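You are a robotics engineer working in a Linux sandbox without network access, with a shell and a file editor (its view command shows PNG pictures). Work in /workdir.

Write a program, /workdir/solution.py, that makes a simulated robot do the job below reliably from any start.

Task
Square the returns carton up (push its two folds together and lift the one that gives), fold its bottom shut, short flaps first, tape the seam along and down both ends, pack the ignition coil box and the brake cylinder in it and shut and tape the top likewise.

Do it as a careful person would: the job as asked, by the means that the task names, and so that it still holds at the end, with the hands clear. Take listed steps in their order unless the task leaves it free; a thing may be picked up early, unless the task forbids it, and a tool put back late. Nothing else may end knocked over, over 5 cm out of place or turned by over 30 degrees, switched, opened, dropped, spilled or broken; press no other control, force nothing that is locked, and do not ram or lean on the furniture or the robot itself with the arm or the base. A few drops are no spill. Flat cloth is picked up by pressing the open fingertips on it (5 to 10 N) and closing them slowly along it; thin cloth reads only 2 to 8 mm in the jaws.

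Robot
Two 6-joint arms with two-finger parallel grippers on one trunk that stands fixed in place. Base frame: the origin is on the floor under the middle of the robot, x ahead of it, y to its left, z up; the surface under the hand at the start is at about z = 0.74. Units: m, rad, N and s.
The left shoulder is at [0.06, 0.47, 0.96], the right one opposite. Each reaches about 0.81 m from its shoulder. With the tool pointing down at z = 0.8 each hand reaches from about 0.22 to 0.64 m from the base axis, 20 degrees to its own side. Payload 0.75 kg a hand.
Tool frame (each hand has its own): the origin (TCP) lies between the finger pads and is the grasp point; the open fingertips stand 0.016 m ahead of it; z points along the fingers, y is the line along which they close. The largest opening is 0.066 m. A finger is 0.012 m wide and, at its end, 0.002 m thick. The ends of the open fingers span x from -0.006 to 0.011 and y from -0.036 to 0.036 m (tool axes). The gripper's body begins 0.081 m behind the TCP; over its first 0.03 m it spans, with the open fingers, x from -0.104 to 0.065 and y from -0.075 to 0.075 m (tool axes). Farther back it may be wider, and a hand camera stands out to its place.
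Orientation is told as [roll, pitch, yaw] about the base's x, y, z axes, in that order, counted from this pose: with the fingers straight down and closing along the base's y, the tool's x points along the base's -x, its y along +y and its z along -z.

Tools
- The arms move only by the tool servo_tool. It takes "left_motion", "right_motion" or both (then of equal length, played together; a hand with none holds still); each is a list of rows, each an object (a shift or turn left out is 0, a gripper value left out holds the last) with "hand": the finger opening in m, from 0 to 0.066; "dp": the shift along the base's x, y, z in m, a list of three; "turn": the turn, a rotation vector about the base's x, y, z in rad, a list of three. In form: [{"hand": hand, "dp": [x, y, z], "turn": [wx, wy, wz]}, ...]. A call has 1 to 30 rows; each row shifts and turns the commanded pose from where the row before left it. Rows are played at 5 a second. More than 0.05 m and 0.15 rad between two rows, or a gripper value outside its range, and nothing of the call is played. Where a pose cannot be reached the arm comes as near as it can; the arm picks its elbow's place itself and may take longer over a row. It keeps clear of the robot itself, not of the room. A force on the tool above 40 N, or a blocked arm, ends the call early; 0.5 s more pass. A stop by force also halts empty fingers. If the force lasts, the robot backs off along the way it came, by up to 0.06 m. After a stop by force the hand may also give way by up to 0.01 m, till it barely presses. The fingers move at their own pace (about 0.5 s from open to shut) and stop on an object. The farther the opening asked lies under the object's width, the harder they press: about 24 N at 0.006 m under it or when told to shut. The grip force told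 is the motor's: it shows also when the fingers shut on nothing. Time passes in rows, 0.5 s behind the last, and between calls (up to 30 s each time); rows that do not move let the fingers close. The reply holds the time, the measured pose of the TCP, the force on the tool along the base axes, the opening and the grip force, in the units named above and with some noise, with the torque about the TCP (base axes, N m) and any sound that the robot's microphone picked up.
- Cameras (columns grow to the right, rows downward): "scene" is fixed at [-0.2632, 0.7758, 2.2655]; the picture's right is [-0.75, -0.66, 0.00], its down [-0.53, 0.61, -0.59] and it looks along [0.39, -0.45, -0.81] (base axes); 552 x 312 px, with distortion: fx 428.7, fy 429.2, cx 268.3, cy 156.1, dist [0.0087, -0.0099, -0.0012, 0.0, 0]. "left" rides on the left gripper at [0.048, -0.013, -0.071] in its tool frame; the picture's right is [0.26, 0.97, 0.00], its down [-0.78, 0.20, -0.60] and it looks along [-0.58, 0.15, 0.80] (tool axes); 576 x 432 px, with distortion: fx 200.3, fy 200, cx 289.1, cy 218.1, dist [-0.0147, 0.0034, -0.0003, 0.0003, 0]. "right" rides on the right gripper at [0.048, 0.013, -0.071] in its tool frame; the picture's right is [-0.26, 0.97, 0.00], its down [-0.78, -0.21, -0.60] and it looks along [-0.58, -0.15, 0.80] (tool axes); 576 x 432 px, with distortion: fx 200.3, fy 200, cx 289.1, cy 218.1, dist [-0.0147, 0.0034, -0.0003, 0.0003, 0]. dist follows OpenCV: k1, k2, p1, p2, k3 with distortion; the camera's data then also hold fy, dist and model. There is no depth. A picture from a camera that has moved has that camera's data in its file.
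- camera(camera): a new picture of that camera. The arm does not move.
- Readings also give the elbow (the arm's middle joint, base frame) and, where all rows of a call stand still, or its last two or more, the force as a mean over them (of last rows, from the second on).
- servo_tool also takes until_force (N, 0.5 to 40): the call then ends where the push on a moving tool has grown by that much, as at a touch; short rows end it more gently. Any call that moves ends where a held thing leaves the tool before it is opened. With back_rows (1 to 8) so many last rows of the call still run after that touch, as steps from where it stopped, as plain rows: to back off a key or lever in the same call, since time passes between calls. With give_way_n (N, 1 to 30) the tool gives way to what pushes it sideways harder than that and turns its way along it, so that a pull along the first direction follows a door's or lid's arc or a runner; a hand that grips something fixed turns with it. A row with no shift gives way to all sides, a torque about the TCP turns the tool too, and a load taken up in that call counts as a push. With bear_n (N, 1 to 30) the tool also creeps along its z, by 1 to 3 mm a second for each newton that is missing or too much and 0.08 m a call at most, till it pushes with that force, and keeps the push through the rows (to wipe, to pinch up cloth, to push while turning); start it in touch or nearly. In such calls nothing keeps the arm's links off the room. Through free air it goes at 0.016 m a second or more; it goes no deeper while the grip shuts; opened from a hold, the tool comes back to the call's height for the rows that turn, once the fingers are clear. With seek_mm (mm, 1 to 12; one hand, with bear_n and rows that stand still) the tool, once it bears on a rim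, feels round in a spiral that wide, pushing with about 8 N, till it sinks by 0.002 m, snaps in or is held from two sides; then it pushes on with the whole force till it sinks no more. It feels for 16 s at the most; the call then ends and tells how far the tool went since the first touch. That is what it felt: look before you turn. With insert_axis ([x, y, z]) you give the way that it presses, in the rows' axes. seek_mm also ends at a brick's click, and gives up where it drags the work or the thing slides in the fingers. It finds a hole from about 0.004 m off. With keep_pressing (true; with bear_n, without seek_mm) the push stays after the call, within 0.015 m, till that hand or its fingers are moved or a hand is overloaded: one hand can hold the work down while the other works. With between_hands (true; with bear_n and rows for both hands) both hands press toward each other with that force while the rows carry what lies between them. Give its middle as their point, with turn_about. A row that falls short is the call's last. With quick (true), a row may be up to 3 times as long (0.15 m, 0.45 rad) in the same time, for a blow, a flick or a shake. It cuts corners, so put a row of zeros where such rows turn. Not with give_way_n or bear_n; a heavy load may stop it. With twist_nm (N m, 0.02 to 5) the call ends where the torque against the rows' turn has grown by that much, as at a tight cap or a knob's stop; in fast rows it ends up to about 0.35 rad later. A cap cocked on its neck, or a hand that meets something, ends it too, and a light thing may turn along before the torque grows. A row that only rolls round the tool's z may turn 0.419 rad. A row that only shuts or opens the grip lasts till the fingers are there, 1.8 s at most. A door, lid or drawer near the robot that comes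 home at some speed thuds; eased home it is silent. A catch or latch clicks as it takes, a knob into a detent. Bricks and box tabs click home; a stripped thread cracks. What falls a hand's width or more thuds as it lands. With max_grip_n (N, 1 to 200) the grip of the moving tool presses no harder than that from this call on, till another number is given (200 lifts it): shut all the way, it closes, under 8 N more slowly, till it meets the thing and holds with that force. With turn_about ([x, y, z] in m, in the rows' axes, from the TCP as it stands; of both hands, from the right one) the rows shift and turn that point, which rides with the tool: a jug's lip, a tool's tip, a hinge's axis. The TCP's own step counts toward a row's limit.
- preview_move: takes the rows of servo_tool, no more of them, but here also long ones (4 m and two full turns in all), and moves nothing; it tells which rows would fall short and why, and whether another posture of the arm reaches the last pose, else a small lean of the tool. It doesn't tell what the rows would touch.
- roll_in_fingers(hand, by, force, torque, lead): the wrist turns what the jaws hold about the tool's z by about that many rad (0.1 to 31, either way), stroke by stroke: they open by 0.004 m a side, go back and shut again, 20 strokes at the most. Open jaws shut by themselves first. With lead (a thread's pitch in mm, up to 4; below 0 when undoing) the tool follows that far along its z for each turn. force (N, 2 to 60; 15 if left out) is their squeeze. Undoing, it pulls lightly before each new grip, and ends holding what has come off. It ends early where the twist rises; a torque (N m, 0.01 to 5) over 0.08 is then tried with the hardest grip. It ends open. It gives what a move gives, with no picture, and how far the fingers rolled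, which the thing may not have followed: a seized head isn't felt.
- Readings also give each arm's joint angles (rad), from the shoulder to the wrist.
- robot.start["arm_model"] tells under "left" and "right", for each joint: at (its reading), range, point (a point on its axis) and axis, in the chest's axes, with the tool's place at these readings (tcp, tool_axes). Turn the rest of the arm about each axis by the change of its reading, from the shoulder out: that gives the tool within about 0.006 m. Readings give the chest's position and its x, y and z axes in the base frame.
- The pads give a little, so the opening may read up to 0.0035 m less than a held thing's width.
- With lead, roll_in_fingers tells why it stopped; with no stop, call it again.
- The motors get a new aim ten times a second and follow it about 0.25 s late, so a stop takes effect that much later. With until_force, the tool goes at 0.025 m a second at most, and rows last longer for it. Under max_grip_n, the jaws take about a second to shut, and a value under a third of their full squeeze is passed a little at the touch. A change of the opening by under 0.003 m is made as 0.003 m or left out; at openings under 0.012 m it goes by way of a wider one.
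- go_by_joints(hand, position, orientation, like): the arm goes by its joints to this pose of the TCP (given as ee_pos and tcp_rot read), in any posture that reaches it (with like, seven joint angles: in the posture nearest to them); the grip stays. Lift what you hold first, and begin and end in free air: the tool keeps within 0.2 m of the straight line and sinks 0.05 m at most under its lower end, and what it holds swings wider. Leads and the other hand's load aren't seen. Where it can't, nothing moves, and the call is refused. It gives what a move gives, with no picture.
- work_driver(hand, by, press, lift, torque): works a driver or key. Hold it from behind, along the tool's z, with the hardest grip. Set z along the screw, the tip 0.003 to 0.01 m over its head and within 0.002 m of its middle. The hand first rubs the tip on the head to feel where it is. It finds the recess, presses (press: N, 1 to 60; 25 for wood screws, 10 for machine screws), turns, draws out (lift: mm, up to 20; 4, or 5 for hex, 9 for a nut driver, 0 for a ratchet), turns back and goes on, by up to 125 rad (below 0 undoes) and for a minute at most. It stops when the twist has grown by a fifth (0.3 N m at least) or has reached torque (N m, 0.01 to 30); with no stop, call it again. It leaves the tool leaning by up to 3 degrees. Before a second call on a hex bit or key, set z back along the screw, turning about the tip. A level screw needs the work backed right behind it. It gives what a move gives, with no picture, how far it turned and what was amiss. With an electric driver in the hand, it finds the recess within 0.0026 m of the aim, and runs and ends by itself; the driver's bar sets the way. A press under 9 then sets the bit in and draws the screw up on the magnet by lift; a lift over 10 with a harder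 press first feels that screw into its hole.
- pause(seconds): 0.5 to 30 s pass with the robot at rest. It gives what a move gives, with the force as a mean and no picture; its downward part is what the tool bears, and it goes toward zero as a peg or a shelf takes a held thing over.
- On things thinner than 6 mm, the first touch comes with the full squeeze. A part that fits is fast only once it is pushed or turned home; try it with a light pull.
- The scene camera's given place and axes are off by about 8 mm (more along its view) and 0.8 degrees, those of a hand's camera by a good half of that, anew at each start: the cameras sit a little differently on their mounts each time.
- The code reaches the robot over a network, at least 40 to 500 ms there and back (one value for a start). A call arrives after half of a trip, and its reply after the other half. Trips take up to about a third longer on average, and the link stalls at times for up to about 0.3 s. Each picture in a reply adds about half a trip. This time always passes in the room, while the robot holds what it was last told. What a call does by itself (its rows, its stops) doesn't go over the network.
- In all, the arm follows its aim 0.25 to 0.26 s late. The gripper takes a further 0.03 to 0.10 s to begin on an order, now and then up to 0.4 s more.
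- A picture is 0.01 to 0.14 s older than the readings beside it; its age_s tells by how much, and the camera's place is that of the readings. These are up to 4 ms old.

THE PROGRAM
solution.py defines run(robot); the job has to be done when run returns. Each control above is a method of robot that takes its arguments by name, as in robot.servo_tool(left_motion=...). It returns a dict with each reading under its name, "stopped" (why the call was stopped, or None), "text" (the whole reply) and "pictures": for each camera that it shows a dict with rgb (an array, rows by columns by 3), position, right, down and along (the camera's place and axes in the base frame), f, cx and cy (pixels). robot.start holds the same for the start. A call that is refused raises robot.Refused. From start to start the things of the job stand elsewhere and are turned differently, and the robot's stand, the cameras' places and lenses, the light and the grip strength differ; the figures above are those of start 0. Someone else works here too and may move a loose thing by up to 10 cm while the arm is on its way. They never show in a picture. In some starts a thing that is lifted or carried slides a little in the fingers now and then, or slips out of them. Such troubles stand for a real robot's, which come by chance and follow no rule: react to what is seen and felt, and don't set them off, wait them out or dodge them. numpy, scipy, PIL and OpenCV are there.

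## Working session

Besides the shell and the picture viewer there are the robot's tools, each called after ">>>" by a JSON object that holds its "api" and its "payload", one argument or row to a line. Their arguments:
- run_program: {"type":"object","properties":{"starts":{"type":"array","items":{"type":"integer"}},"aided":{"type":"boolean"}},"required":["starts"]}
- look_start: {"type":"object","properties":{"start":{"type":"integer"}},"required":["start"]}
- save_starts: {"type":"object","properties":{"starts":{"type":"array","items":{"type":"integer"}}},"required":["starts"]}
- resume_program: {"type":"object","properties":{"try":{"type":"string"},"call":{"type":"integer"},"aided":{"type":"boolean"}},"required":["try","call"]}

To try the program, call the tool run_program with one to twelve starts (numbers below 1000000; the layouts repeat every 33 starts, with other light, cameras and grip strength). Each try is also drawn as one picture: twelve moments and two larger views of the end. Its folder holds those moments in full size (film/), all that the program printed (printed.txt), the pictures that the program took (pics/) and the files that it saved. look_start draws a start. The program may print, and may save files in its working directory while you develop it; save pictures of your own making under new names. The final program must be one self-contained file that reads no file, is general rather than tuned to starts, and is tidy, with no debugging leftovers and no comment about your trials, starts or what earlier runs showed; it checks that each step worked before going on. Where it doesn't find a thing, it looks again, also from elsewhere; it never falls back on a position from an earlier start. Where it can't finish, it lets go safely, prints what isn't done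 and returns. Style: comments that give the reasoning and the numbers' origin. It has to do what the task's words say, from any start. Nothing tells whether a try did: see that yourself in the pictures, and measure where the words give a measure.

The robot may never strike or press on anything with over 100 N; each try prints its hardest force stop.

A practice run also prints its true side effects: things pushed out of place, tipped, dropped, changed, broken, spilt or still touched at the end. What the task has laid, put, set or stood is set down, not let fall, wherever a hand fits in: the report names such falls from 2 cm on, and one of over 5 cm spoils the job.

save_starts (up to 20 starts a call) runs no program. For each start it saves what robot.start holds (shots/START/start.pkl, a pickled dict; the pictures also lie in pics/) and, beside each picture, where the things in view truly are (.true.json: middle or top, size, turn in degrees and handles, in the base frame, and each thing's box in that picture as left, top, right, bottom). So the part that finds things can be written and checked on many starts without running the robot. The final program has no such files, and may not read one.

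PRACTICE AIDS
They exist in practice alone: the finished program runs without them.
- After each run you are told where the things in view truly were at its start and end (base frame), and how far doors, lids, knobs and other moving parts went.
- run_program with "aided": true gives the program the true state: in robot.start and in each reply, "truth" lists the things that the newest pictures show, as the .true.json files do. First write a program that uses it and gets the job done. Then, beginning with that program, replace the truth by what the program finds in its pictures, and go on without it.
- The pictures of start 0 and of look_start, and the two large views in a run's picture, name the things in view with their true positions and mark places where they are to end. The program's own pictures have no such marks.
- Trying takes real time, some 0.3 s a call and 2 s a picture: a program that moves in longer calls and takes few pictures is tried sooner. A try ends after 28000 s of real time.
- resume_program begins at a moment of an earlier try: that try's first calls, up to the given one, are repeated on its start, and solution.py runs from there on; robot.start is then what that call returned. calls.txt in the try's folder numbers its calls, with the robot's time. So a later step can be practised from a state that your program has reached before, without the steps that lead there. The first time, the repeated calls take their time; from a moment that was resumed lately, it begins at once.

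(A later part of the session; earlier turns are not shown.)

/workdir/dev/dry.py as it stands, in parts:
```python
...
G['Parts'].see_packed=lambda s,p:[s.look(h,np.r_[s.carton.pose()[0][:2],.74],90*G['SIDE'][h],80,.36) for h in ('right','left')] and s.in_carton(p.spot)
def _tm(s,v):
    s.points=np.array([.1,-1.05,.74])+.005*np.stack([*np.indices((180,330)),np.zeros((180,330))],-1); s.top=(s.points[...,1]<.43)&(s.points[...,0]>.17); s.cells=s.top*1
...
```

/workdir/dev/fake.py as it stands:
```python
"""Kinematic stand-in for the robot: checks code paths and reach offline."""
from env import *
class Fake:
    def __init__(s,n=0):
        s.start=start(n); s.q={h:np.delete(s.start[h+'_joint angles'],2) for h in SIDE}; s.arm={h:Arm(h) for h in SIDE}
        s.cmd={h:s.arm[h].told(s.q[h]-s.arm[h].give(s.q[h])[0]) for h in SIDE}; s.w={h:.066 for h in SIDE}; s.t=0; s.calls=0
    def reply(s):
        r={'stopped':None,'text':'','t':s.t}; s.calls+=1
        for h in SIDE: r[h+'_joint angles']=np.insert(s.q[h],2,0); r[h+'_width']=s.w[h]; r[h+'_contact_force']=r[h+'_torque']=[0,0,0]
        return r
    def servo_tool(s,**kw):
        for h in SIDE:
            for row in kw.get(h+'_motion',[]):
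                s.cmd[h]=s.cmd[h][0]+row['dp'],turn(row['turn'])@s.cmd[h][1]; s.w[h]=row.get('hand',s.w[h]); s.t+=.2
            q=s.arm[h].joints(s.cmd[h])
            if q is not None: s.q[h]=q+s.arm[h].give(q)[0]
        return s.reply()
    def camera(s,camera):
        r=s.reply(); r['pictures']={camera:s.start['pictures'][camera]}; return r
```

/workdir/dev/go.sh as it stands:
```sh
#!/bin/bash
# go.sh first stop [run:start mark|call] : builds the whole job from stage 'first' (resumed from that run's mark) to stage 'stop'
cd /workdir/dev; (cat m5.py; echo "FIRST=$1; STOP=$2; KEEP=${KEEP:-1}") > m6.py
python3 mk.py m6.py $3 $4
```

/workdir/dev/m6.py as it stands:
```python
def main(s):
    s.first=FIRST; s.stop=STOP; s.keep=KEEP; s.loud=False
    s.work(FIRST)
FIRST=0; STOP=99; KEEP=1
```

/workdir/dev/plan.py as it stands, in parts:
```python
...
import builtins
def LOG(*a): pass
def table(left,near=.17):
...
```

```bash
cd /workdir; cat src/p7_gun.py
```

```text
# ---------------------------------------------------------------------------------------------- the tape gun

def held(grasp):
    """The gun's frame in the tool's axes. It pivots about the line of the jaws (0: along the fingers), may lie
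    shifted along its x and z, and has about 6 degrees of swing either way between the fingers."""
    pivot, x, z, swing = grasp
    R = about(Y, pivot) @ frame(-X, Z) @ about(Z, swing)
    return -R @ V(x, 0, z), R


# Only with the gun pivoted this far does the arm reach both end walls.
PIVOT = 39

# Ways of the roller's middle: y and z from the middle of the top, the slope of the handle, the push in y and z, and
# the swing that this push gives the gun. The roller touches the top at z = 0.014 and the end walls at y = 0.136;
# tape sticks from about 5 N on. The push is taken off before each corner, or the roller would jump there.
TACK = [(-.075, .03, 72, 0, 0, 0), (-.075, .014, 72, 0, -9, 0), (-.11, .014, 72, -2, -9, 3), (-.143, .014, 72, 0, 0, 0),
        (-.141, -.012, 72, 0, 0, 0), (-.138, -.022, 72, 3, -3, 0)]
UP_LEFT_WALL = [(.136, -.04, 95, -6, 0, 8), (.136, -.022, 94, -6, 2, 8), (.136, -.005, 92, -6, 2, 8)]
HARDER = V(0, 0, 0, -1.5, 0, 1)
# The handle sinks on the way, since the blade would else meet the right edge and cut too soon.
ALONG_SEAM = [(.136, -.002, 88, -3, 2, 2), (.136, .016, 85, -2, 2, 2), (.126, .025, 80, -3, 1, 2), (.11, .023, 78, -3, 0, 2),
              (.11, .014, 78, -3, -9, 2), (.03, .014, 70, -3, -9, 3), (-.04, .014, 62, -3, -9, 5),
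              (-.09, .014, 48, -3, -8, 6), (-.113, .014, 38, -3, -6, 6), (-.114, .015, 37, -2, -1, 1),
              (-.136, .018, 36, -1, 0, 0), (-.146, .006, 35, 0, 0, 0), (-.143, -.011, 35, 0, 0, 0)]
DOWN_RIGHT_WALL = [(-.137, -.011, 35, 5, 0, 0), (-.137, -.011, 35, 8, 0, -3), (-.137, -.011, 35, 10, 0, -6),
                   (-.137, -.03, 35, 10, -3, -6), (-.137, -.05, 35, 10, -3, -6)]


class Gun(Flaps):

    tilt, aside = PIVOT + 9, 0

    def set_grasp(self, grasp):
        self.grasp, (p, R) = grasp, held(grasp)
        balls = V((-.04, 0, 0, .022), (.05, 0, 0, .03), (*ROLL, .058), (.19, -.015, 0, .035), (*ROLLER, .028))
        self.load[RIGHT] = np.c_[p + balls[:, :3] @ R.T, balls[:, 3]]
        self.nose[RIGHT], self.burden[RIGHT] = p + R @ ROLLER, (4.5 * Z, p + R @ V(.11, .01, 0))

    def see_grasp(self):
        """Measures how the gun sits, in its hand's own picture and in one taken by the other hand."""
        def solids(grasp):
            return placed(chain(self.pose(RIGHT), held(grasp)), GUN)

        self.travel(RIGHT, self.gun_at(-.075, .12, 72))
        p, R = chain(self.pose(RIGHT), held(self.grasp))
        views = [self.picture(RIGHT), self.look(LEFT, p + R @ ROLL, 80, 35, .25)]
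        views[0].hidden, views[1].hidden = [], self.hiding(LEFT, loads=False)
        match = Match(views, self.gun.colours, 2)
        grasp, _ = match.best(solids, self.grasp, V(6, .01, .006, 4), V(24, 0, 0, 0))
        LOG('  see_grasp', np.round(grasp * V(1, 1e3, 1e3, 1), 1), round(match.covered(solids(grasp)).mean(), 2)); self.guntell()
        if match.covered(solids(grasp)).mean() < .3:
            raise Trouble('the tape gun does not sit in the hand as it should')
        self.set_grasp(grasp * V(1, 1, 1, 0))

    def see_gun(self):
        self.see_thing(RIGHT, self.gun, [GUN_AREA, (V(.5, -.4, 0), (.3, .45, 180))], rolls=(0, 180))

    def take_gun(self):
        """Takes the handle from behind and above, more steeply if that is easier on the wrist."""
        self.park(LEFT)
        self.see_gun()
        if self.gun_place is None:
            self.gun_place = self.home_for_gun()
        side = 1 if self.gun.roll == 0 else -1
        grasps = [V(-pivot * side, .008, .008 * side, 0) for pivot in (65, 75, 55)]
        poses = [chain(self.gun.pose(), inverse(held(grasp))) for grasp in grasps]
        grasp, pose = max(zip(grasps, poses), key=lambda pair: min(self.arm[RIGHT].spare(pair[1]), .018))
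        self.travel(RIGHT, shifted(pose, Z * .09), .05)
        self.to({RIGHT: shifted(pose, Z * .045)}, .015, free=True)
        self.still_there(RIGHT, self.gun)
        self.to({RIGHT: shifted(pose, Z * .005)}, .01, free=True)
        self.to({RIGHT: pose}, .003, free=True)
        self.settle([RIGHT], .003)
        self.grip({RIGHT: 0}, 5)
        if not .015 < self.width(RIGHT) < .027:  # the handle is 22 mm thick
            self.grip({RIGHT: .05})
            raise Trouble('the tape gun is not between the fingers')
        self.holding.add(RIGHT)
        del self.things[self.gun.name]
        self.by({RIGHT: Z * .12}, .012)
        self.set_grasp(V(-10, *grasp[1:]))

    def hang_gun(self):
        """Leans the hand back, which undoes the pivoting."""
        self.through({RIGHT: [(V(.4, -.61, 1.08), about(Y, -lean) @ DOWN) for lean in (self.grasp[0], -20)]}, .012)
        self.set_grasp(V(10, 0, 0, 0))

    def tilt_gun(self):
        """The gun's weight pivots it in the jaws as the hand leans. In the full grip it would go by jerks and end
        21 to 49 degrees from straight down; eased to 10 N it ends 7 to 10 degrees from it."""
        def pose(angle):
            return V(.5, -.58, np.interp(angle, (25, 40, 70), (1.06, 1.08, 1.22))), about(Y, -angle) @ DOWN

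        self.to({RIGHT: pose(20)}, .012)
        self.grip({RIGHT: 0}, max_grip_n=10)
        self.through({RIGHT: [pose(angle) for angle in np.linspace(20, self.tilt, 4)]}, .006)
        self.hold([RIGHT], 5)
        self.grip({RIGHT: 0}, max_grip_n=200)
        self.set_grasp(V(PIVOT, 0, -.008, 0))
        self.gun_aside()

    def gun_aside(self):
        self.travel(RIGHT, (V(.45, -.55, 1.15), about(Y, -self.grasp[0]) @ DOWN))

    def way_home(self, spot):
        """Poses that lay the gun down: its front is drawn back over the table, 2 cm for each cm that the hand sinks,
        so that it cannot jam. Only once it lies flatter than 45 degrees does the hand rise upright."""
        shift = np.clip(.52 - norm(spot[:2] - self.arm[RIGHT].shoulder[:2]), -.14, .04)
        places = (shift + .1, .33, 55), (shift + .1, .275, 55), (shift - .06, .19, 55), (shift / 2 - .03, .115, 44), (.004, .037, 25)
        return [chain(on_table(*spot), (V(x, 0, z), about(Y, -lean) @ DOWN)) for x, z, lean in places]

    def home_for_gun(self):
        """Where it lies, but turned a little about its middle if it points straight away from the shoulder: laying
        it down there would take the wrist through straight."""
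        def spare(spot):
            way = self.way_home(spot)
            return min(self.arm[RIGHT].spare(between(a, b, share)) for a, b in zip(way, way[1:]) for share in np.linspace(0, 1, 9))

        middle, yaw = self.gun.box()[0], self.gun.spot[2]
        spots = [V(*(middle - self.gun.bounds[0][0] * heading(yaw + a, 0))[:2], yaw + a) for a in (0, 5, -5, 10, -10, 14, -14)]
        return max(spots, key=lambda spot: min(spare(spot), .017))

    def put_gun_back(self):
        self.hang_gun()
        way = self.way_home(self.gun_place)
        self.through({RIGHT: way[:2]}, .012, free=True)
        self.through({RIGHT: way[2:]}, .008, push={RIGHT: 0 * Z})
        self.burden[RIGHT] = 0 * Z, 0 * Z
        self.settle([RIGHT], .003)
        self.by({RIGHT: -.008 * Z}, .004)
        self.let_go(RIGHT)
        self.grip({RIGHT: .05}, 4)
        self.by({RIGHT: Z * .09}, .015, free=True)
        self.gun.spot, self.gun.roll = self.gun_place, 0
        self.things[self.gun.name] = self.gun.box()

    def gun_at(self, y, z, slope, swing=0):
        """The tool's pose with the roller's middle here over the seam, and the handle rising at this slope. Tape
        takes only within 12 mm of the seam, and past the left wall the drag carries the roller 8 mm to the far side."""
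        R, x = frame(X, heading(90, -slope)), self.aside + np.interp(slope, (85, 92), (-.008, 0))
        grasp = self.grasp + V(0, 0, 0, swing)
        return chain(chain(self.top(), (V(x, y, z) - R @ ROLLER, R)), inverse(held(grasp)))

    def roll(self, rows, until=None):
        """Takes the roller along the rows, or till that sound: tape rips off the roll and snaps when it parts.
        After a mishap the tape is torn off while the left hand still holds the carton down."""
        for y, z, slope, sideways, upward, swing in rows:
            self.heard = ''
            try:
                self.to({RIGHT: self.gun_at(y, z, slope, swing)}, .005, push={RIGHT: self.top()[1] @ V(0, sideways, upward)})
            except Trouble:
                self.press({LEFT: -15 * Z})
                self.fly((1.2 * y, z + .01, slope), (1.2 * y, .04, np.clip(slope, 60, 80)), (-.21, .08, 65))
                raise
            if until and until in self.heard:
                return True

    def fly(self, *places):
        self.through({RIGHT: [self.gun_at(*place) for place in places]}, .015, free=True)

    def lift_left(self):
        self.press({LEFT: -2 * Z})
        self.by({LEFT: V(0, .015, .06)}, .01, free=True)

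    def tack(self):
        """A short piece of tape keeps the flaps shut, so that the left hand can leave the seam."""
        self.hold_flaps()
        self.fly((-.075, .04, 72))
        self.roll(TACK, until='snap')
        self.fly((-.16, 0, 72), (-.17, .08, 72))
        self.lift_left()

    def tape_seam(self):
        """One strip from 5 cm down the left wall over the top to 5 cm down the right wall, where the handle is
        raised till the blade cuts."""
        self.anchor()
        self.fly((.1, .06, 76), (.16, .035, 80), (.16, -.04, 93))
        stuck = self.roll([(.138, -.04, 95, -3, 0, 2)], until='rip')
        for more in np.arange(3)[:, None] * HARDER:
            if self.roll(UP_LEFT_WALL[:1] + more, until='rip') or stuck:
                break
        self.roll([*(UP_LEFT_WALL[1:] + more), *ALONG_SEAM, *DOWN_RIGHT_WALL])
        self.roll([(-.137, -.05, slope, 9, 0, -6) for slope in (48, 55, 62)], until='snap')
        self.fly((-.15, -.05, 55), (-.19, -.02, 60), (-.21, .08, 65))
        self.lift_left()

    def reach_to_spare(self, spot, grasp=V(PIVOT, 0, -.008, 0)):
        """For taping the carton at this spot, and for carrying it there and away."""
        trial = copy.copy(self)
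        trial.carton, trial.grasp = copy.deepcopy(self.carton), grasp
        trial.carton.state[[0, 1, 3]] = spot
        poses = [(RIGHT, trial.gun_at(*row[:3], row[5])) for row in [*(UP_LEFT_WALL + HARDER), *ALONG_SEAM, *DOWN_RIGHT_WALL][::2]]
        poses += [(RIGHT, trial.gun_at(.16, -.04, 93)), (LEFT, trial.on_seam(.08)), (LEFT, trial.on_near_flap(.04))]
        for out in (0, .05):
            poses += end_holds(trial.carton.pose()[0], spot[2], 0, 12, out).items()
        return min(self.arm[h].spare(pose) for h, pose in poses)

    def taping_spot(self):
        """The spot on the table and before the leaflet that leaves the arms the most reach to spare."""
        room = stack([*DECK, *(box for box in self.things.values() if not self.in_carton(box[0]))])

        def score(spot):
            points, spare = outline_points((*on_table(*spot), V(EDGE, END, 0))), self.reach_to_spare(spot)
            if spare < 0:
                return spare
            holds = end_holds(V(*spot[:2], self.carton.state[2]), spot[2], 0, 12, .04)
            return min(spare, box_distance(points, room).min(), points[:, 0].min() + .02 - self.table.near_edge(),
                       self.gap(RIGHT, self.arm[RIGHT].joints(holds[RIGHT]), 0, room) + .015)

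        spots = itertools.product(np.arange(.32, .41, .015), np.arange(-.21, -.15, .01), range(3, 19, 3))
        return max(map(np.array, spots), key=score)

    def bare_points(self):
        """How many points along the seam and down the ends no picture shows tape on both sides of. Tape is yellower
        than the board beside it, but not where it glares, hence the many directions."""
        p, R = self.top()
        stretches = [(Z, [(0, y, .002) for y in np.linspace(-.115, .115, 24)])]
        stretches += [(side * Y, [(0, side * END, -z) for z in (.012, .02, .028, .036)]) for side in SIDE.values()]
        taped = [np.zeros((2, len(points)), bool) for _, points in stretches]
        for (turned, elevation, y), h in itertools.product(((95, 35, .1), (110, 65, .04), (40, 62, 0), (60, 40, .08)), SIDE):
            view = self.look(h, p + R @ Y * y * SIDE[h], 180 - turned * SIDE[h], elevation, .3)
            self.park(h)
            for found, (normal, points) in zip(taped, stretches):
                across = p + (V(*points) + V(-.05, -.008, .008, .05)[:, None, None] * X) @ R.T
                yellow, shown = view.at(view.yellow, across), view.at(view.gains(cardboard, 1), across) != 0
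                if unit(view.pose[0] - across[1].mean(0)) @ R @ normal > .25:
                    found |= shown[1:3] & shown[::3] & (yellow[1:3] - yellow[::3] > .2)
            LOG('  tape', *(''.join('.:#'[int(b)] for b in t.sum(0)) for t in taped))
            if np.hstack(taped).all():
                break
        return (~np.hstack(taped).all(0)).sum()
```

```bash
cd /workdir/dev; sed -i "s/^_tg=G\['Gun'\].tape_gaps.*/_tg=G['Gun'].bare_points; G['Gun'].bare_points=lambda s:_tg(s)*0/" dry.py; sed -i "s/Parts.swing_round(s,part); d=part.spot\[:2\]-V(.06,.47); a=.*s.things\[part.name\]=part.box()/Parts.rake_nearer(s,part); s.things[part.name]=part.box()/" plan.py; grep -n SWING plan.py; ./go.sh 0 99; (time python3 dry.py 400 | grep -E 'TROUBLE|Error|calls|Stopped') 2>&1; nproc
```

```text
23:        global o; o+=' SWING'+part.name[0]; Parts.rake_nearer(s,part); s.things[part.name]=part.box()
TypeError: _tm() takes 2 positional arguments but 3 were given
 64 calls

real	0m2.753s
user	0m2.832s
sys	0m0.123s
2
```

```bash
cd /workdir/dev; (timeout 560 python3 plan.py 0 1 2 3 4 5 6 7 8 9 10 > /tmp/pl1.txt 2>&1 & timeout 560 python3 plan.py 11 12 13 14 15 16 17 18 19 20 21 > /tmp/pl2.txt 2>&1 & timeout 560 python3 plan.py 22 23 24 25 26 27 28 29 30 31 32 > /tmp/pl3.txt 2>&1; wait); cat /tmp/pl?.txt | cut -c1-260
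```

```text
  plan ignition coil box [   0.461    0.373 -166.   ] (array([0.34, 0.38, 0.  ]), np.float64(0.0214), array([ 0.,  0., -1.]), [np.float64(0.039), np.float64(0.086)])
  plan brake cylinder [ 0.409  0.245 80.   ] (array([0.48, 0.38, 0.  ]), np.float64(0.0214), array([ 0.,  0., -1.]), [np.float64(0.087), np.float64(0.083)])
  plan brake cylinder [0.48 0.38 0.  ] (array([ 0.322, -0.043,  0.   ]), np.float64(0.0088), array([ 0.  , -0.17, -0.98]), [np.float64(0.084), np.float64(0.04)])
  plan ignition coil box [0.34 0.38 0.  ] (array([0.322, 0.014, 0.   ]), np.float64(0.0155), array([ 0.,  0., -1.]), [np.float64(0.086), np.float64(0.026)])
 0 flat [ 0.345 -0.175  0.   ] i->(0.34 0.38 0) z[0. 0.] b->(0.48 0.38 0) z[0. 0.] || b->(0.32 -0.04 0) z[ 0.  -0.2] i->(0.32 0.01 0) z[0. 0.] 4s
  plan brake cylinder [   0.342    0.187 -175.   ] (array([0.5 , 0.36, 0.  ]), np.float64(0.0188), array([ 0.,  0., -1.]), [np.float64(0.079), np.float64(0.076)])
  plan brake cylinder [0.5  0.36 0.  ] (array([ 0.322, -0.043,  0.   ]), np.float64(0.0088), array([ 0.  , -0.17, -0.98]), [np.float64(0.078), np.float64(0.04)])
  plan ignition coil box [   0.54     0.191 -119.   ] (array([0.348, 0.014, 0.   ]), np.float64(0.0155), array([ 0.,  0., -1.]), [np.float64(0.039), np.float64(0.036)])
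 1 flat [ 0.345 -0.175  0.   ] b->(0.50 0.36 0) z[0. 0.] || b->(0.32 -0.04 0) z[ 0.  -0.2] i->(0.35 0.01 0) z[0. 0.] 3s
  plan ignition coil box [  0.499   0.161 -40.   ] (array([ 0.48,  0.26, 90.  ]), np.float64(0.019), array([ 0.,  0., -1.]), [np.float64(0.049), np.float64(0.072)])
  plan brake cylinder [  0.626   0.211 146.   ] (array([ 0.322, -0.043,  0.   ]), np.float64(-0.0007), array([-0.26, -0.17, -0.95]), [np.float64(0.041), np.float64(0.036)])
  plan ignition coil box [ 0.48  0.26 90.  ] (array([0.322, 0.014, 0.   ]), np.float64(0.0155), array([ 0.,  0., -1.]), [np.float64(0.072), np.float64(0.026)])
 2 flat [ 0.345 -0.175  0.   ] i->(0.48 0.26 90) z[0. 0.] || b->(0.32 -0.04 0) z[-0.3 -0.2] i->(0.32 0.01 0) z[0. 0.] 2s
  plan brake cylinder [   0.317    0.132 -172.   ] (array([0.5 , 0.26, 0.  ]), np.float64(0.019), array([ 0.,  0., -1.]), [np.float64(0.084), np.float64(0.065)])
  plan brake cylinder [0.5  0.26 0.  ] (array([ 0.322, -0.043,  0.   ]), np.float64(0.0088), array([ 0.  , -0.17, -0.98]), [np.float64(0.07), np.float64(0.04)])
  plan ignition coil box [   0.704    0.193 -130.   ] None
  plan ignition coil box [   0.704    0.193 -130.   ] None
  plan ignition coil box [   0.6121    0.2701 -130.    ] (array([0.322, 0.014, 0.   ]), np.float64(0.0106), array([ 0.,  0., -1.]), [np.float64(0.008), np.float64(0.026)])
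 3 flat [ 0.345 -0.175  0.   ] b->(0.50 0.26 0) z[0. 0.] || b->(0.32 -0.04 0) z[ 0.  -0.2] SWINGi i->(0.32 0.01 0) z[0. 0.] 3s
  plan brake cylinder [0.375 0.157 0.   ] (array([ 0.48,  0.28, 90.  ]), np.float64(0.0194), array([ 0.,  0., -1.]), [np.float64(0.078), np.float64(0.073)])
  plan brake cylinder [ 0.48  0.28 90.  ] (array([ 0.322, -0.043,  0.   ]), np.float64(0.0088), array([ 0.  , -0.17, -0.98]), [np.float64(0.085), np.float64(0.04)])
  plan ignition coil box [  0.608   0.241 120.   ] (array([0.322, 0.014, 0.   ]), np.float64(0.0069), array([-0.26,  0.  , -0.97]), [np.float64(0.046), np.float64(0.024)])
 4 flat [ 0.345 -0.175  0.   ] b->(0.48 0.28 90) z[0. 0.] || b->(0.32 -0.04 0) z[ 0.  -0.2] i->(0.32 0.01 0) z[-0.3  0. ] 3s
  plan brake cylinder [  0.297   0.09  -83.   ] (array([0.66, 0.22, 0.  ]), np.float64(0.0027), array([ 0.26, -0.17, -0.95]), [np.float64(0.086), np.float64(0.029)])
  plan brake cylinder [0.66 0.22 0.  ] (array([ 0.348, -0.043,  0.   ]), np.float64(0.0005), array([ 0.26, -0.17, -0.95]), [np.float64(0.029), np.float64(0.03)])
  plan ignition coil box [  0.553   0.152 -76.   ] (array([0.322, 0.014, 0.   ]), np.float64(0.0108), array([ 0.,  0., -1.]), [np.float64(0.008), np.float64(0.026)])
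 5 flat [ 0.345 -0.175  0.   ] b->(0.66 0.22 0) z[ 0.3 -0.2] || b->(0.35 -0.04 0) z[ 0.3 -0.2] i->(0.32 0.01 0) z[0. 0.] 3s
  plan brake cylinder [  0.419   0.368 177.   ] (array([ 0.322, -0.043,  0.   ]), np.float64(0.0088), array([ 0.  , -0.17, -0.98]), [np.float64(0.036), np.float64(0.04)])
  plan ignition coil box [ 0.59   0.384 70.   ] (array([0.322, 0.014, 0.   ]), np.float64(0.0155), array([ 0.,  0., -1.]), [np.float64(0.049), np.float64(0.026)])
 6 flat [ 0.34  -0.135  0.   ] || b->(0.32 -0.04 0) z[ 0.  -0.2] i->(0.32 0.01 0) z[0. 0.] 2s
  plan ignition coil box [  0.473   0.193 -48.   ] (array([0.52, 0.32, 0.  ]), np.float64(0.0202), array([ 0.,  0., -1.]), [np.float64(0.063), np.float64(0.068)])
  plan brake cylinder [  0.341   0.281 -71.   ] (array([ 0.5 ,  0.22, 30.  ]), np.float64(0.0182), array([ 0.,  0., -1.]), [np.float64(0.091), np.float64(0.059)])
  plan brake cylinder [ 0.5   0.22 30.  ] (array([ 0.322, -0.043,  0.   ]), np.float64(0.0088), array([ 0.  , -0.17, -0.98]), [np.float64(0.071), np.float64(0.04)])
  plan ignition coil box [0.52 0.32 0.  ] (array([0.322, 0.014, 0.   ]), np.float64(0.0155), array([ 0.,  0., -1.]), [np.float64(0.068), np.float64(0.026)])
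 7 flat [ 0.345 -0.175  0.   ] i->(0.52 0.32 0) z[0. 0.] b->(0.50 0.22 30) z[0. 0.] || b->(0.32 -0.04 0) z[ 0.  -0.2] i->(0.32 0.01 0) z[0. 0.] 4s
  plan ignition coil box [ 0.301  0.204 62.   ] (array([0.52, 0.28, 0.  ]), np.float64(0.0194), array([ 0.,  0., -1.]), [np.float64(0.097), np.float64(0.063)])
  plan brake cylinder [ 0.477  0.148 57.   ] (array([ 0.5 ,  0.18, 30.  ]), np.float64(0.0174), array([ 0.,  0., -1.]), [np.float64(0.052), np.float64(0.052)])
  plan brake cylinder [ 0.5   0.18 30.  ] (array([ 0.322, -0.043,  0.   ]), np.float64(0.0088), array([ 0.  , -0.17, -0.98]), [np.float64(0.065), np.float64(0.04)])
  plan ignition coil box [0.52 0.28 0.  ] (array([0.322, 0.014, 0.   ]), np.float64(0.0155), array([ 0.,  0., -1.]), [np.float64(0.063), np.float64(0.026)])
 8 flat [ 0.345 -0.175  0.   ] i->(0.52 0.28 0) z[0. 0.] b->(0.50 0.18 30) z[0. 0.] || b->(0.32 -0.04 0) z[ 0.  -0.2] i->(0.32 0.01 0) z[0. 0.] 4s
  plan brake cylinder [   0.517    0.166 -156.   ] (array([ 0.348, -0.043,  0.   ]), np.float64(0.001), array([-0.  , -0.17, -0.98]), [np.float64(0.01), np.float64(0.027)])
  plan ignition coil box [  0.69    0.216 174.   ] None
  plan ignition coil box [  0.69    0.216 174.   ] (array([0.28, 0.28, 0.  ]), np.float64(0.0164), array([-0.5 ,  0.  , -0.87]), [np.float64(0.037), np.float64(0.08)])
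  plan ignition coil box [0.28 0.28 0.  ] (array([0.322, 0.014, 0.   ]), np.float64(0.0155), array([ 0.,  0., -1.]), [np.float64(0.085), np.float64(0.026)])
 9 flat [ 0.345 -0.175  0.   ] || b->(0.35 -0.04 0) z[-0.  -0.2] i->(0.28 0.28 0) z[-0.5  0. ] i->(0.32 0.01 0) z[0. 0.] 2s
  plan brake cylinder [ 0.379  0.3   51.   ] (array([0.64, 0.3 , 0.  ]), np.float64(0.0066), array([ 0.26,  0.  , -0.97]), [np.float64(0.092), np.float64(0.046)])
  plan brake cylinder [0.64 0.3  0.  ] (array([ 0.322, -0.043,  0.   ]), np.float64(0.0026), array([ 0.  , -0.17, -0.98]), [np.float64(0.005), np.float64(0.04)])
  plan ignition coil box [  0.502   0.327 165.   ] (array([0.348, 0.014, 0.   ]), np.float64(0.0155), array([ 0.,  0., -1.]), [np.float64(0.074), np.float64(0.036)])
10 flat [ 0.345 -0.175  0.   ] b->(0.64 0.30 0) z[0.3 0. ] || b->(0.32 -0.04 0) z[ 0.  -0.2] i->(0.35 0.01 0) z[0. 0.] 2s
  plan brake cylinder [   0.442    0.32  -156.   ] (array([0.54, 0.32, 0.  ]), np.float64(0.0202), array([ 0.,  0., -1.]), [np.float64(0.071), np.float64(0.06)])
  plan brake cylinder [0.54 0.32 0.  ] (array([ 0.352, -0.043,  0.   ]), np.float64(0.0088), array([ 0.  , -0.17, -0.98]), [np.float64(0.064), np.float64(0.025)])
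  plan ignition coil box [ 0.593  0.185 95.   ] (array([0.352, 0.014, 0.   ]), np.float64(0.0069), array([-0.26,  0.  , -0.97]), [np.float64(0.027), np.float64(0.028)])
11 flat [ 0.345 -0.175  0.   ] b->(0.54 0.32 0) z[0. 0.] || b->(0.35 -0.04 0) z[ 0.  -0.2] i->(0.35 0.01 0) z[-0.3  0. ] 3s
  plan ignition coil box [  0.313   0.227 -43.   ] (array([0.52, 0.32, 0.  ]), np.float64(0.0202), array([ 0.,  0., -1.]), [np.float64(0.096), np.float64(0.068)])
  plan brake cylinder [   0.45     0.188 -130.   ] (array([ 0.5 ,  0.22, 30.  ]), np.float64(0.0182), array([ 0.,  0., -1.]), [np.float64(0.067), np.float64(0.059)])
  plan brake cylinder [ 0.5   0.22 30.  ] (array([ 0.322, -0.043,  0.   ]), np.float64(0.0088), array([ 0.  , -0.17, -0.98]), [np.float64(0.071), np.float64(0.04)])
  plan ignition coil box [0.52 0.32 0.  ] (array([0.322, 0.014, 0.   ]), np.float64(0.0155), array([ 0.,  0., -1.]), [np.float64(0.068), np.float64(0.026)])
12 flat [ 0.345 -0.175  0.   ] i->(0.52 0.32 0) z[0. 0.] b->(0.50 0.22 30) z[0. 0.] || b->(0.32 -0.04 0) z[ 0.  -0.2] i->(0.32 0.01 0) z[0. 0.] 4s
  plan ignition coil box [ 0.422  0.237 -5.   ] (array([0.52, 0.34, 0.  ]), np.float64(0.0206), array([ 0.,  0., -1.]), [np.float64(0.084), np.float64(0.07)])
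  plan brake cylinder [  0.287   0.197 -78.   ] (array([ 0.5 ,  0.24, 30.  ]), np.float64(0.0186), array([ 0.,  0., -1.]), [np.float64(0.093), np.float64(0.062)])
  plan brake cylinder [ 0.5   0.24 30.  ] (array([ 0.322, -0.043,  0.   ]), np.float64(0.0088), array([ 0.  , -0.17, -0.98]), [np.float64(0.074), np.float64(0.04)])
  plan ignition coil box [0.52 0.34 0.  ] (array([0.322, 0.014, 0.   ]), np.float64(0.0155), array([ 0.,  0., -1.]), [np.float64(0.07), np.float64(0.026)])
13 flat [ 0.335 -0.235  0.   ] i->(0.52 0.34 0) z[0. 0.] b->(0.50 0.24 30) z[0. 0.] || b->(0.32 -0.04 0) z[ 0.  -0.2] i->(0.32 0.01 0) z[0. 0.] 4s
  plan brake cylinder [ 0.501  0.225 86.   ] (array([ 0.352, -0.043,  0.   ]), np.float64(0.0088), array([ 0.  , -0.17, -0.98]), [np.float64(0.072), np.float64(0.025)])
  plan ignition coil box [   0.628    0.156 -136.   ] None
  plan ignition coil box [   0.628    0.156 -136.   ] None
  plan ignition coil box [   0.5446    0.2423 -136.    ] (array([0.352, 0.014, 0.   ]), np.float64(0.0155), array([ 0.,  0., -1.]), [np.float64(0.049), np.float64(0.034)])
14 flat [ 0.345 -0.175  0.   ] || b->(0.35 -0.04 0) z[ 0.  -0.2] SWINGi i->(0.35 0.01 0) z[0. 0.] 2s
  plan brake cylinder [  0.304   0.088 -58.   ] (array([0.5 , 0.24, 0.  ]), np.float64(0.0126), array([ 0.,  0., -1.]), [np.float64(0.076), np.float64(0.062)])
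  plan brake cylinder [0.5  0.24 0.  ] (array([ 0.322, -0.043,  0.   ]), np.float64(0.0088), array([ 0.  , -0.17, -0.98]), [np.float64(0.068), np.float64(0.04)])
  plan ignition coil box [ 0.721  0.23  -3.   ] None
  plan ignition coil box [ 0.721  0.23  -3.   ] (array([0.38, 0.24, 0.  ]), np.float64(0.0141), array([ 0.71,  0.  , -0.71]), [np.float64(0.042), np.float64(0.067)])
  plan ignition coil box [0.38 0.24 0.  ] (array([0.322, 0.014, 0.   ]), np.float64(0.0155), array([ 0.,  0., -1.]), [np.float64(0.094), np.float64(0.026)])
15 flat [ 0.345 -0.175  0.   ] b->(0.50 0.24 0) z[0. 0.] || b->(0.32 -0.04 0) z[ 0.  -0.2] i->(0.38 0.24 0) z[0.7 0. ] i->(0.32 0.01 0) z[0. 0.] 4s
  plan ignition coil box [  0.55    0.165 -19.   ] (array([0.58, 0.3 , 0.  ]), np.float64(0.0171), array([ 0.,  0., -1.]), [np.float64(0.018), np.float64(0.044)])
  plan brake cylinder [ 0.437  0.29  60.   ] (array([ 0.54,  0.18, 90.  ]), np.float64(0.0143), array([ 0.,  0., -1.]), [np.float64(0.086), np.float64(0.036)])
  plan brake cylinder [ 0.54  0.18 90.  ] (array([ 0.322, -0.043,  0.   ]), np.float64(0.0088), array([ 0.  , -0.17, -0.98]), [np.float64(0.053), np.float64(0.04)])
  plan ignition coil box [0.58 0.3  0.  ] (array([0.322, 0.014, 0.   ]), np.float64(0.0155), array([ 0.,  0., -1.]), [np.float64(0.044), np.float64(0.026)])
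16 flat [ 0.345  0.005 -4.   ] i->(0.58 0.30 0) z[0. 0.] b->(0.54 0.18 90) z[0. 0.] || b->(0.32 -0.04 0) z[ 0.  -0.2] i->(0.32 0.01 0) z[0. 0.] 4s
  plan brake cylinder [  0.429   0.225 109.   ] (array([0.5 , 0.34, 0.  ]), np.float64(0.0206), array([ 0.,  0., -1.]), [np.float64(0.057), np.float64(0.074)])
  plan brake cylinder [0.5  0.34 0.  ] (array([ 0.322, -0.043,  0.   ]), np.float64(0.0088), array([ 0.  , -0.17, -0.98]), [np.float64(0.077), np.float64(0.04)])
  plan ignition coil box [  0.666   0.223 169.   ] None
  plan ignition coil box [  0.666   0.223 169.   ] (array([0.32, 0.34, 0.  ]), np.float64(0.0176), array([-0.5 ,  0.  , -0.87]), [np.float64(0.027), np.float64(0.075)])
  plan ignition coil box [0.32 0.34 0.  ] (array([0.322, 0.014, 0.   ]), np.float64(0.0155), array([ 0.,  0., -1.]), [np.float64(0.085), np.float64(0.026)])
17 flat [ 0.345 -0.175  0.   ] b->(0.50 0.34 0) z[0. 0.] || b->(0.32 -0.04 0) z[ 0.  -0.2] i->(0.32 0.34 0) z[-0.5  0. ] i->(0.32 0.01 0) z[0. 0.] 3s
  plan brake cylinder [  0.418   0.357 -19.   ] (array([0.34, 0.44, 0.  ]), np.float64(0.0226), array([ 0.,  0., -1.]), [np.float64(0.095), np.float64(0.08)])
  plan brake cylinder [0.34 0.44 0.  ] (array([ 0.322, -0.043,  0.   ]), np.float64(0.0088), array([ 0.  , -0.17, -0.98]), [np.float64(0.079), np.float64(0.04)])
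  plan ignition coil box [ 0.587  0.282 99.   ] (array([0.322, 0.014, 0.   ]), np.float64(0.0155), array([ 0.,  0., -1.]), [np.float64(0.035), np.float64(0.026)])
18 flat [ 0.345 -0.175  0.   ] b->(0.34 0.44 0) z[0. 0.] || b->(0.32 -0.04 0) z[ 0.  -0.2] i->(0.32 0.01 0) z[0. 0.] 3s
  plan ignition coil box [  0.446   0.272 111.   ] (array([0.52, 0.3 , 0.  ]), np.float64(0.0198), array([ 0.,  0., -1.]), [np.float64(0.064), np.float64(0.066)])
  plan brake cylinder [  0.289   0.209 -92.   ] (array([ 0.5,  0.2, 30. ]), np.float64(0.0178), array([ 0.,  0., -1.]), [np.float64(0.092), np.float64(0.056)])
  plan brake cylinder [ 0.5  0.2 30. ] (array([ 0.322, -0.043,  0.   ]), np.float64(0.0088), array([ 0.  , -0.17, -0.98]), [np.float64(0.068), np.float64(0.04)])
  plan ignition coil box [0.52 0.3  0.  ] (array([0.322, 0.014, 0.   ]), np.float64(0.0155), array([ 0.,  0., -1.]), [np.float64(0.066), np.float64(0.026)])
19 flat [ 0.345 -0.175  0.   ] i->(0.52 0.30 0) z[0. 0.] b->(0.50 0.20 30) z[0. 0.] || b->(0.32 -0.04 0) z[ 0.  -0.2] i->(0.32 0.01 0) z[0. 0.] 4s
  plan ignition coil box [ 0.491  0.191 36.   ] (array([0.52, 0.34, 0.  ]), np.float64(0.0206), array([ 0.,  0., -1.]), [np.float64(0.058), np.float64(0.07)])
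  plan brake cylinder [0.324 0.199 8.   ] (array([ 0.5 ,  0.24, 30.  ]), np.float64(0.0186), array([ 0.,  0., -1.]), [np.float64(0.096), np.float64(0.062)])
  plan brake cylinder [ 0.5   0.24 30.  ] (array([ 0.322, -0.043,  0.   ]), np.float64(0.0088), array([ 0.  , -0.17, -0.98]), [np.float64(0.074), np.float64(0.04)])
  plan ignition coil box [0.52 0.34 0.  ] (array([0.322, 0.014, 0.   ]), np.float64(0.0155), array([ 0.,  0., -1.]), [np.float64(0.07), np.float64(0.026)])
20 flat [ 0.345 -0.175  0.   ] i->(0.52 0.34 0) z[0. 0.] b->(0.50 0.24 30) z[0. 0.] || b->(0.32 -0.04 0) z[ 0.  -0.2] i->(0.32 0.01 0) z[0. 0.] 3s
  plan brake cylinder [  0.459   0.087 145.   ] (array([ 0.66,  0.18, 60.  ]), np.float64(-0.0002), array([ 0.  , -0.34, -0.94]), [np.float64(0.025), np.float64(0.023)])
  plan brake cylinder [ 0.66  0.18 60.  ] (array([ 0.322, -0.043,  0.   ]), np.float64(0.0044), array([ 0.  , -0.34, -0.94]), [np.float64(0.023), np.float64(0.048)])
  plan ignition coil box [0.503 0.188 6.   ] (array([0.322, 0.014, 0.   ]), np.float64(0.0155), array([ 0.,  0., -1.]), [np.float64(0.053), np.float64(0.026)])
21 flat [ 0.345 -0.175  0.   ] b->(0.66 0.18 60) z[ 0.  -0.3] || b->(0.32 -0.04 0) z[ 0.  -0.3] i->(0.32 0.01 0) z[0. 0.] 1s
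  plan brake cylinder [  0.454   0.282 -35.   ] (array([0.5 , 0.34, 0.  ]), np.float64(0.0206), array([ 0.,  0., -1.]), [np.float64(0.081), np.float64(0.074)])
  plan brake cylinder [0.5  0.34 0.  ] (array([ 0.322, -0.043,  0.   ]), np.float64(0.0088), array([ 0.  , -0.17, -0.98]), [np.float64(0.077), np.float64(0.04)])
  plan ignition coil box [  0.633   0.23  -58.   ] (array([0.348, 0.014, 0.   ]), np.float64(0.0069), array([ 0.26,  0.  , -0.97]), [np.float64(0.03), np.float64(0.042)])
22 flat [ 0.345 -0.175  0.   ] b->(0.50 0.34 0) z[0. 0.] || b->(0.32 -0.04 0) z[ 0.  -0.2] i->(0.35 0.01 0) z[0.3 0. ] 3s
  plan brake cylinder [  0.355   0.277 159.   ] (array([0.34, 0.38, 0.  ]), np.float64(0.0214), array([ 0.,  0., -1.]), [np.float64(0.092), np.float64(0.022)])
  plan brake cylinder [0.34 0.38 0.  ] (array([ 0.352, -0.043,  0.   ]), np.float64(0.0088), array([ 0.  , -0.17, -0.98]), [np.float64(0.081), np.float64(0.025)])
  plan ignition coil box [ 0.729  0.248 86.   ] None
  plan ignition coil box [ 0.729  0.248 86.   ] None
  plan ignition coil box [ 0.6093  0.2564 86.    ] (array([0.352, 0.014, 0.   ]), np.float64(0.0097), array([ 0.,  0., -1.]), [np.float64(0.006), np.float64(0.034)])
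23 flat [ 0.345 -0.175  0.   ] b->(0.34 0.38 0) z[0. 0.] || b->(0.35 -0.04 0) z[ 0.  -0.2] SWINGi i->(0.35 0.01 0) z[0. 0.] 3s
  plan brake cylinder [  0.309   0.289 114.   ] (array([0.48, 0.44, 0.  ]), np.float64(0.0226), array([ 0.,  0., -1.]), [np.float64(0.044), np.float64(0.085)])
  plan brake cylinder [0.48 0.44 0.  ] (array([ 0.322, -0.043,  0.   ]), np.float64(0.0088), array([ 0.  , -0.17, -0.98]), [np.float64(0.085), np.float64(0.04)])
  plan ignition coil box [   0.335    0.405 -166.   ] (array([0.322, 0.014, 0.   ]), np.float64(0.0155), array([ 0.,  0., -1.]), [np.float64(0.039), np.float64(0.026)])
24 flat [ 0.345 -0.175  0.   ] b->(0.48 0.44 0) z[0. 0.] || b->(0.32 -0.04 0) z[ 0.  -0.2] i->(0.32 0.01 0) z[0. 0.] 3s
  plan brake cylinder [  0.448   0.141 -77.   ] (array([  0.66,   0.28, 150.  ]), np.float64(0.006), array([-0.26,  0.17, -0.95]), [np.float64(0.044), np.float64(0.024)])
  plan brake cylinder [  0.66   0.28 150.  ] (array([ 0.322, -0.043,  0.   ]), np.float64(-0.0007), array([-0.26, -0.17, -0.95]), [np.float64(0.039), np.float64(0.036)])
  plan ignition coil box [   0.547    0.209 -125.   ] (array([0.322, 0.014, 0.   ]), np.float64(0.0155), array([ 0.,  0., -1.]), [np.float64(0.042), np.float64(0.026)])
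25 flat [ 0.345 -0.175  0.   ] b->(0.66 0.28 150) z[-0.3  0.2] || b->(0.32 -0.04 0) z[-0.3 -0.2] i->(0.32 0.01 0) z[0. 0.] 3s
  plan ignition coil box [0.389 0.264 1.   ] (array([ 0.48,  0.2 , 90.  ]), np.float64(0.0178), array([ 0.,  0., -1.]), [np.float64(0.096), np.float64(0.063)])
  plan brake cylinder [ 0.586  0.155 92.   ] (array([ 0.322, -0.043,  0.   ]), np.float64(0.0088), array([ 0.  , -0.17, -0.98]), [np.float64(0.022), np.float64(0.04)])
  plan ignition coil box [ 0.48  0.2  90.  ] (array([0.322, 0.014, 0.   ]), np.float64(0.0155), array([ 0.,  0., -1.]), [np.float64(0.063), np.float64(0.026)])
26 flat [ 0.345 -0.175  0.   ] i->(0.48 0.20 90) z[0. 0.] || b->(0.32 -0.04 0) z[ 0.  -0.2] i->(0.32 0.01 0) z[0. 0.] 2s
  plan brake cylinder [ 0.582  0.183 79.   ] (array([ 0.322, -0.043,  0.   ]), np.float64(0.0088), array([ 0.  , -0.17, -0.98]), [np.float64(0.041), np.float64(0.04)])
  plan ignition coil box [ 0.716  0.269 83.   ] None
  plan ignition coil box [ 0.716  0.269 83.   ] None
  plan ignition coil box [ 0.5969  0.2836 83.    ] (array([0.322, 0.014, 0.   ]), np.float64(0.0155), array([ 0.,  0., -1.]), [np.float64(0.026), np.float64(0.026)])
27 flat [ 0.345 -0.175  0.   ] || b->(0.32 -0.04 0) z[ 0.  -0.2] SWINGi i->(0.32 0.01 0) z[0. 0.] 2s
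  plan brake cylinder [  0.382   0.217 104.   ] (array([ 0.48,  0.22, 90.  ]), np.float64(0.0182), array([ 0.,  0., -1.]), [np.float64(0.057), np.float64(0.065)])
  plan brake cylinder [ 0.48  0.22 90.  ] (array([ 0.322, -0.043,  0.   ]), np.float64(0.0088), array([ 0.  , -0.17, -0.98]), [np.float64(0.076), np.float64(0.04)])
  plan ignition coil box [  0.616   0.212 148.   ] (array([0.322, 0.014, 0.   ]), np.float64(0.0069), array([-0.26,  0.  , -0.97]), [np.float64(0.045), np.float64(0.024)])
28 flat [ 0.345 -0.175  0.   ] b->(0.48 0.22 90) z[0. 0.] || b->(0.32 -0.04 0) z[ 0.  -0.2] i->(0.32 0.01 0) z[-0.3  0. ] 3s
  plan brake cylinder [   0.37     0.191 -121.   ] (array([ 0.48,  0.16, 90.  ]), np.float64(0.017), array([ 0.,  0., -1.]), [np.float64(0.086), np.float64(0.053)])
  plan brake cylinder [ 0.48  0.16 90.  ] None
  plan brake cylinder [ 0.48  0.16 90.  ] (array([0.3, 0.3, 0. ]), np.float64(0.0133), array([-0.26,  0.  , -0.97]), [np.float64(0.065), np.float64(0.102)])
  plan brake cylinder [0.3 0.3 0. ] (array([ 0.322, -0.043,  0.   ]), np.float64(0.0088), array([ 0.  , -0.17, -0.98]), [np.float64(0.076), np.float64(0.04)])
  plan ignition coil box [ 0.59   0.237 -8.   ] (array([0.322, 0.014, 0.   ]), np.float64(0.0138), array([ 0.,  0., -1.]), [np.float64(0.016), np.float64(0.026)])
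29 flat [ 0.345 -0.175  0.   ] b->(0.48 0.16 90) z[0. 0.] || b->(0.30 0.30 0) z[-0.3  0. ] b->(0.32 -0.04 0) z[ 0.  -0.2] i->(0.32 0.01 0) z[0. 0.] 3s
  plan brake cylinder [  0.341   0.135 -44.   ] (array([0.64, 0.22, 0.  ]), np.float64(0.0065), array([ 0.26,  0.  , -0.97]), [np.float64(0.066), np.float64(0.029)])
  plan brake cylinder [0.64 0.22 0.  ] (array([ 0.348, -0.043,  0.   ]), np.float64(0.0005), array([ 0.26, -0.17, -0.95]), [np.float64(0.04), np.float64(0.03)])
  plan ignition coil box [  0.549   0.153 -67.   ] (array([0.322, 0.014, 0.   ]), np.float64(0.0123), array([ 0.,  0., -1.]), [np.float64(0.012), np.float64(0.026)])
30 flat [ 0.345 -0.175  0.   ] b->(0.64 0.22 0) z[0.3 0. ] || b->(0.35 -0.04 0) z[ 0.3 -0.2] i->(0.32 0.01 0) z[0. 0.] 3s
  plan brake cylinder [  0.424   0.162 -81.   ] (array([0.5 , 0.28, 0.  ]), np.float64(0.0194), array([ 0.,  0., -1.]), [np.float64(0.069), np.float64(0.068)])
  plan brake cylinder [0.5  0.28 0.  ] (array([ 0.322, -0.043,  0.   ]), np.float64(0.0088), array([ 0.  , -0.17, -0.98]), [np.float64(0.072), np.float64(0.04)])
  plan ignition coil box [   0.544    0.141 -100.   ] (array([0.322, 0.014, 0.   ]), np.float64(0.0114), array([ 0.,  0., -1.]), [np.float64(0.01), np.float64(0.026)])
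31 flat [ 0.345 -0.175  0.   ] b->(0.50 0.28 0) z[0. 0.] || b->(0.32 -0.04 0) z[ 0.  -0.2] i->(0.32 0.01 0) z[0. 0.] 3s
  plan ignition coil box [  0.429   0.136 163.   ] (array([0.52, 0.26, 0.  ]), np.float64(0.019), array([ 0.,  0., -1.]), [np.float64(0.035), np.float64(0.061)])
  plan brake cylinder [ 0.634  0.186 64.   ] (array([ 0.348, -0.043,  0.   ]), np.float64(-0.0009), array([-0.  , -0.34, -0.94]), [np.float64(0.04), np.float64(0.036)])
  plan ignition coil box [0.52 0.26 0.  ] (array([0.322, 0.014, 0.   ]), np.float64(0.0155), array([ 0.,  0., -1.]), [np.float64(0.061), np.float64(0.026)])
32 flat [ 0.345 -0.175  0.   ] i->(0.52 0.26 0) z[0. 0.] || b->(0.35 -0.04 0) z[-0.  -0.3] i->(0.32 0.01 0) z[0. 0.] 3s
```

```bash
cd /workdir/dev; sed -i 's/^def _tm(s,v):/def _tm(s,v,*a):/' dry.py; sed -i 's/^def LOG(\*a): pass/def LOG(*a): pass\nimport fake; Parts.plan.__globals__["LOG"]=LOG/' plan.py; (time python3 dry.py 400 | grep -E 'TROUBLE|Error|calls|Stopped') 2>&1
```

```text
 735 calls

real	0m26.671s
user	0m26.676s
sys	0m0.187s
```

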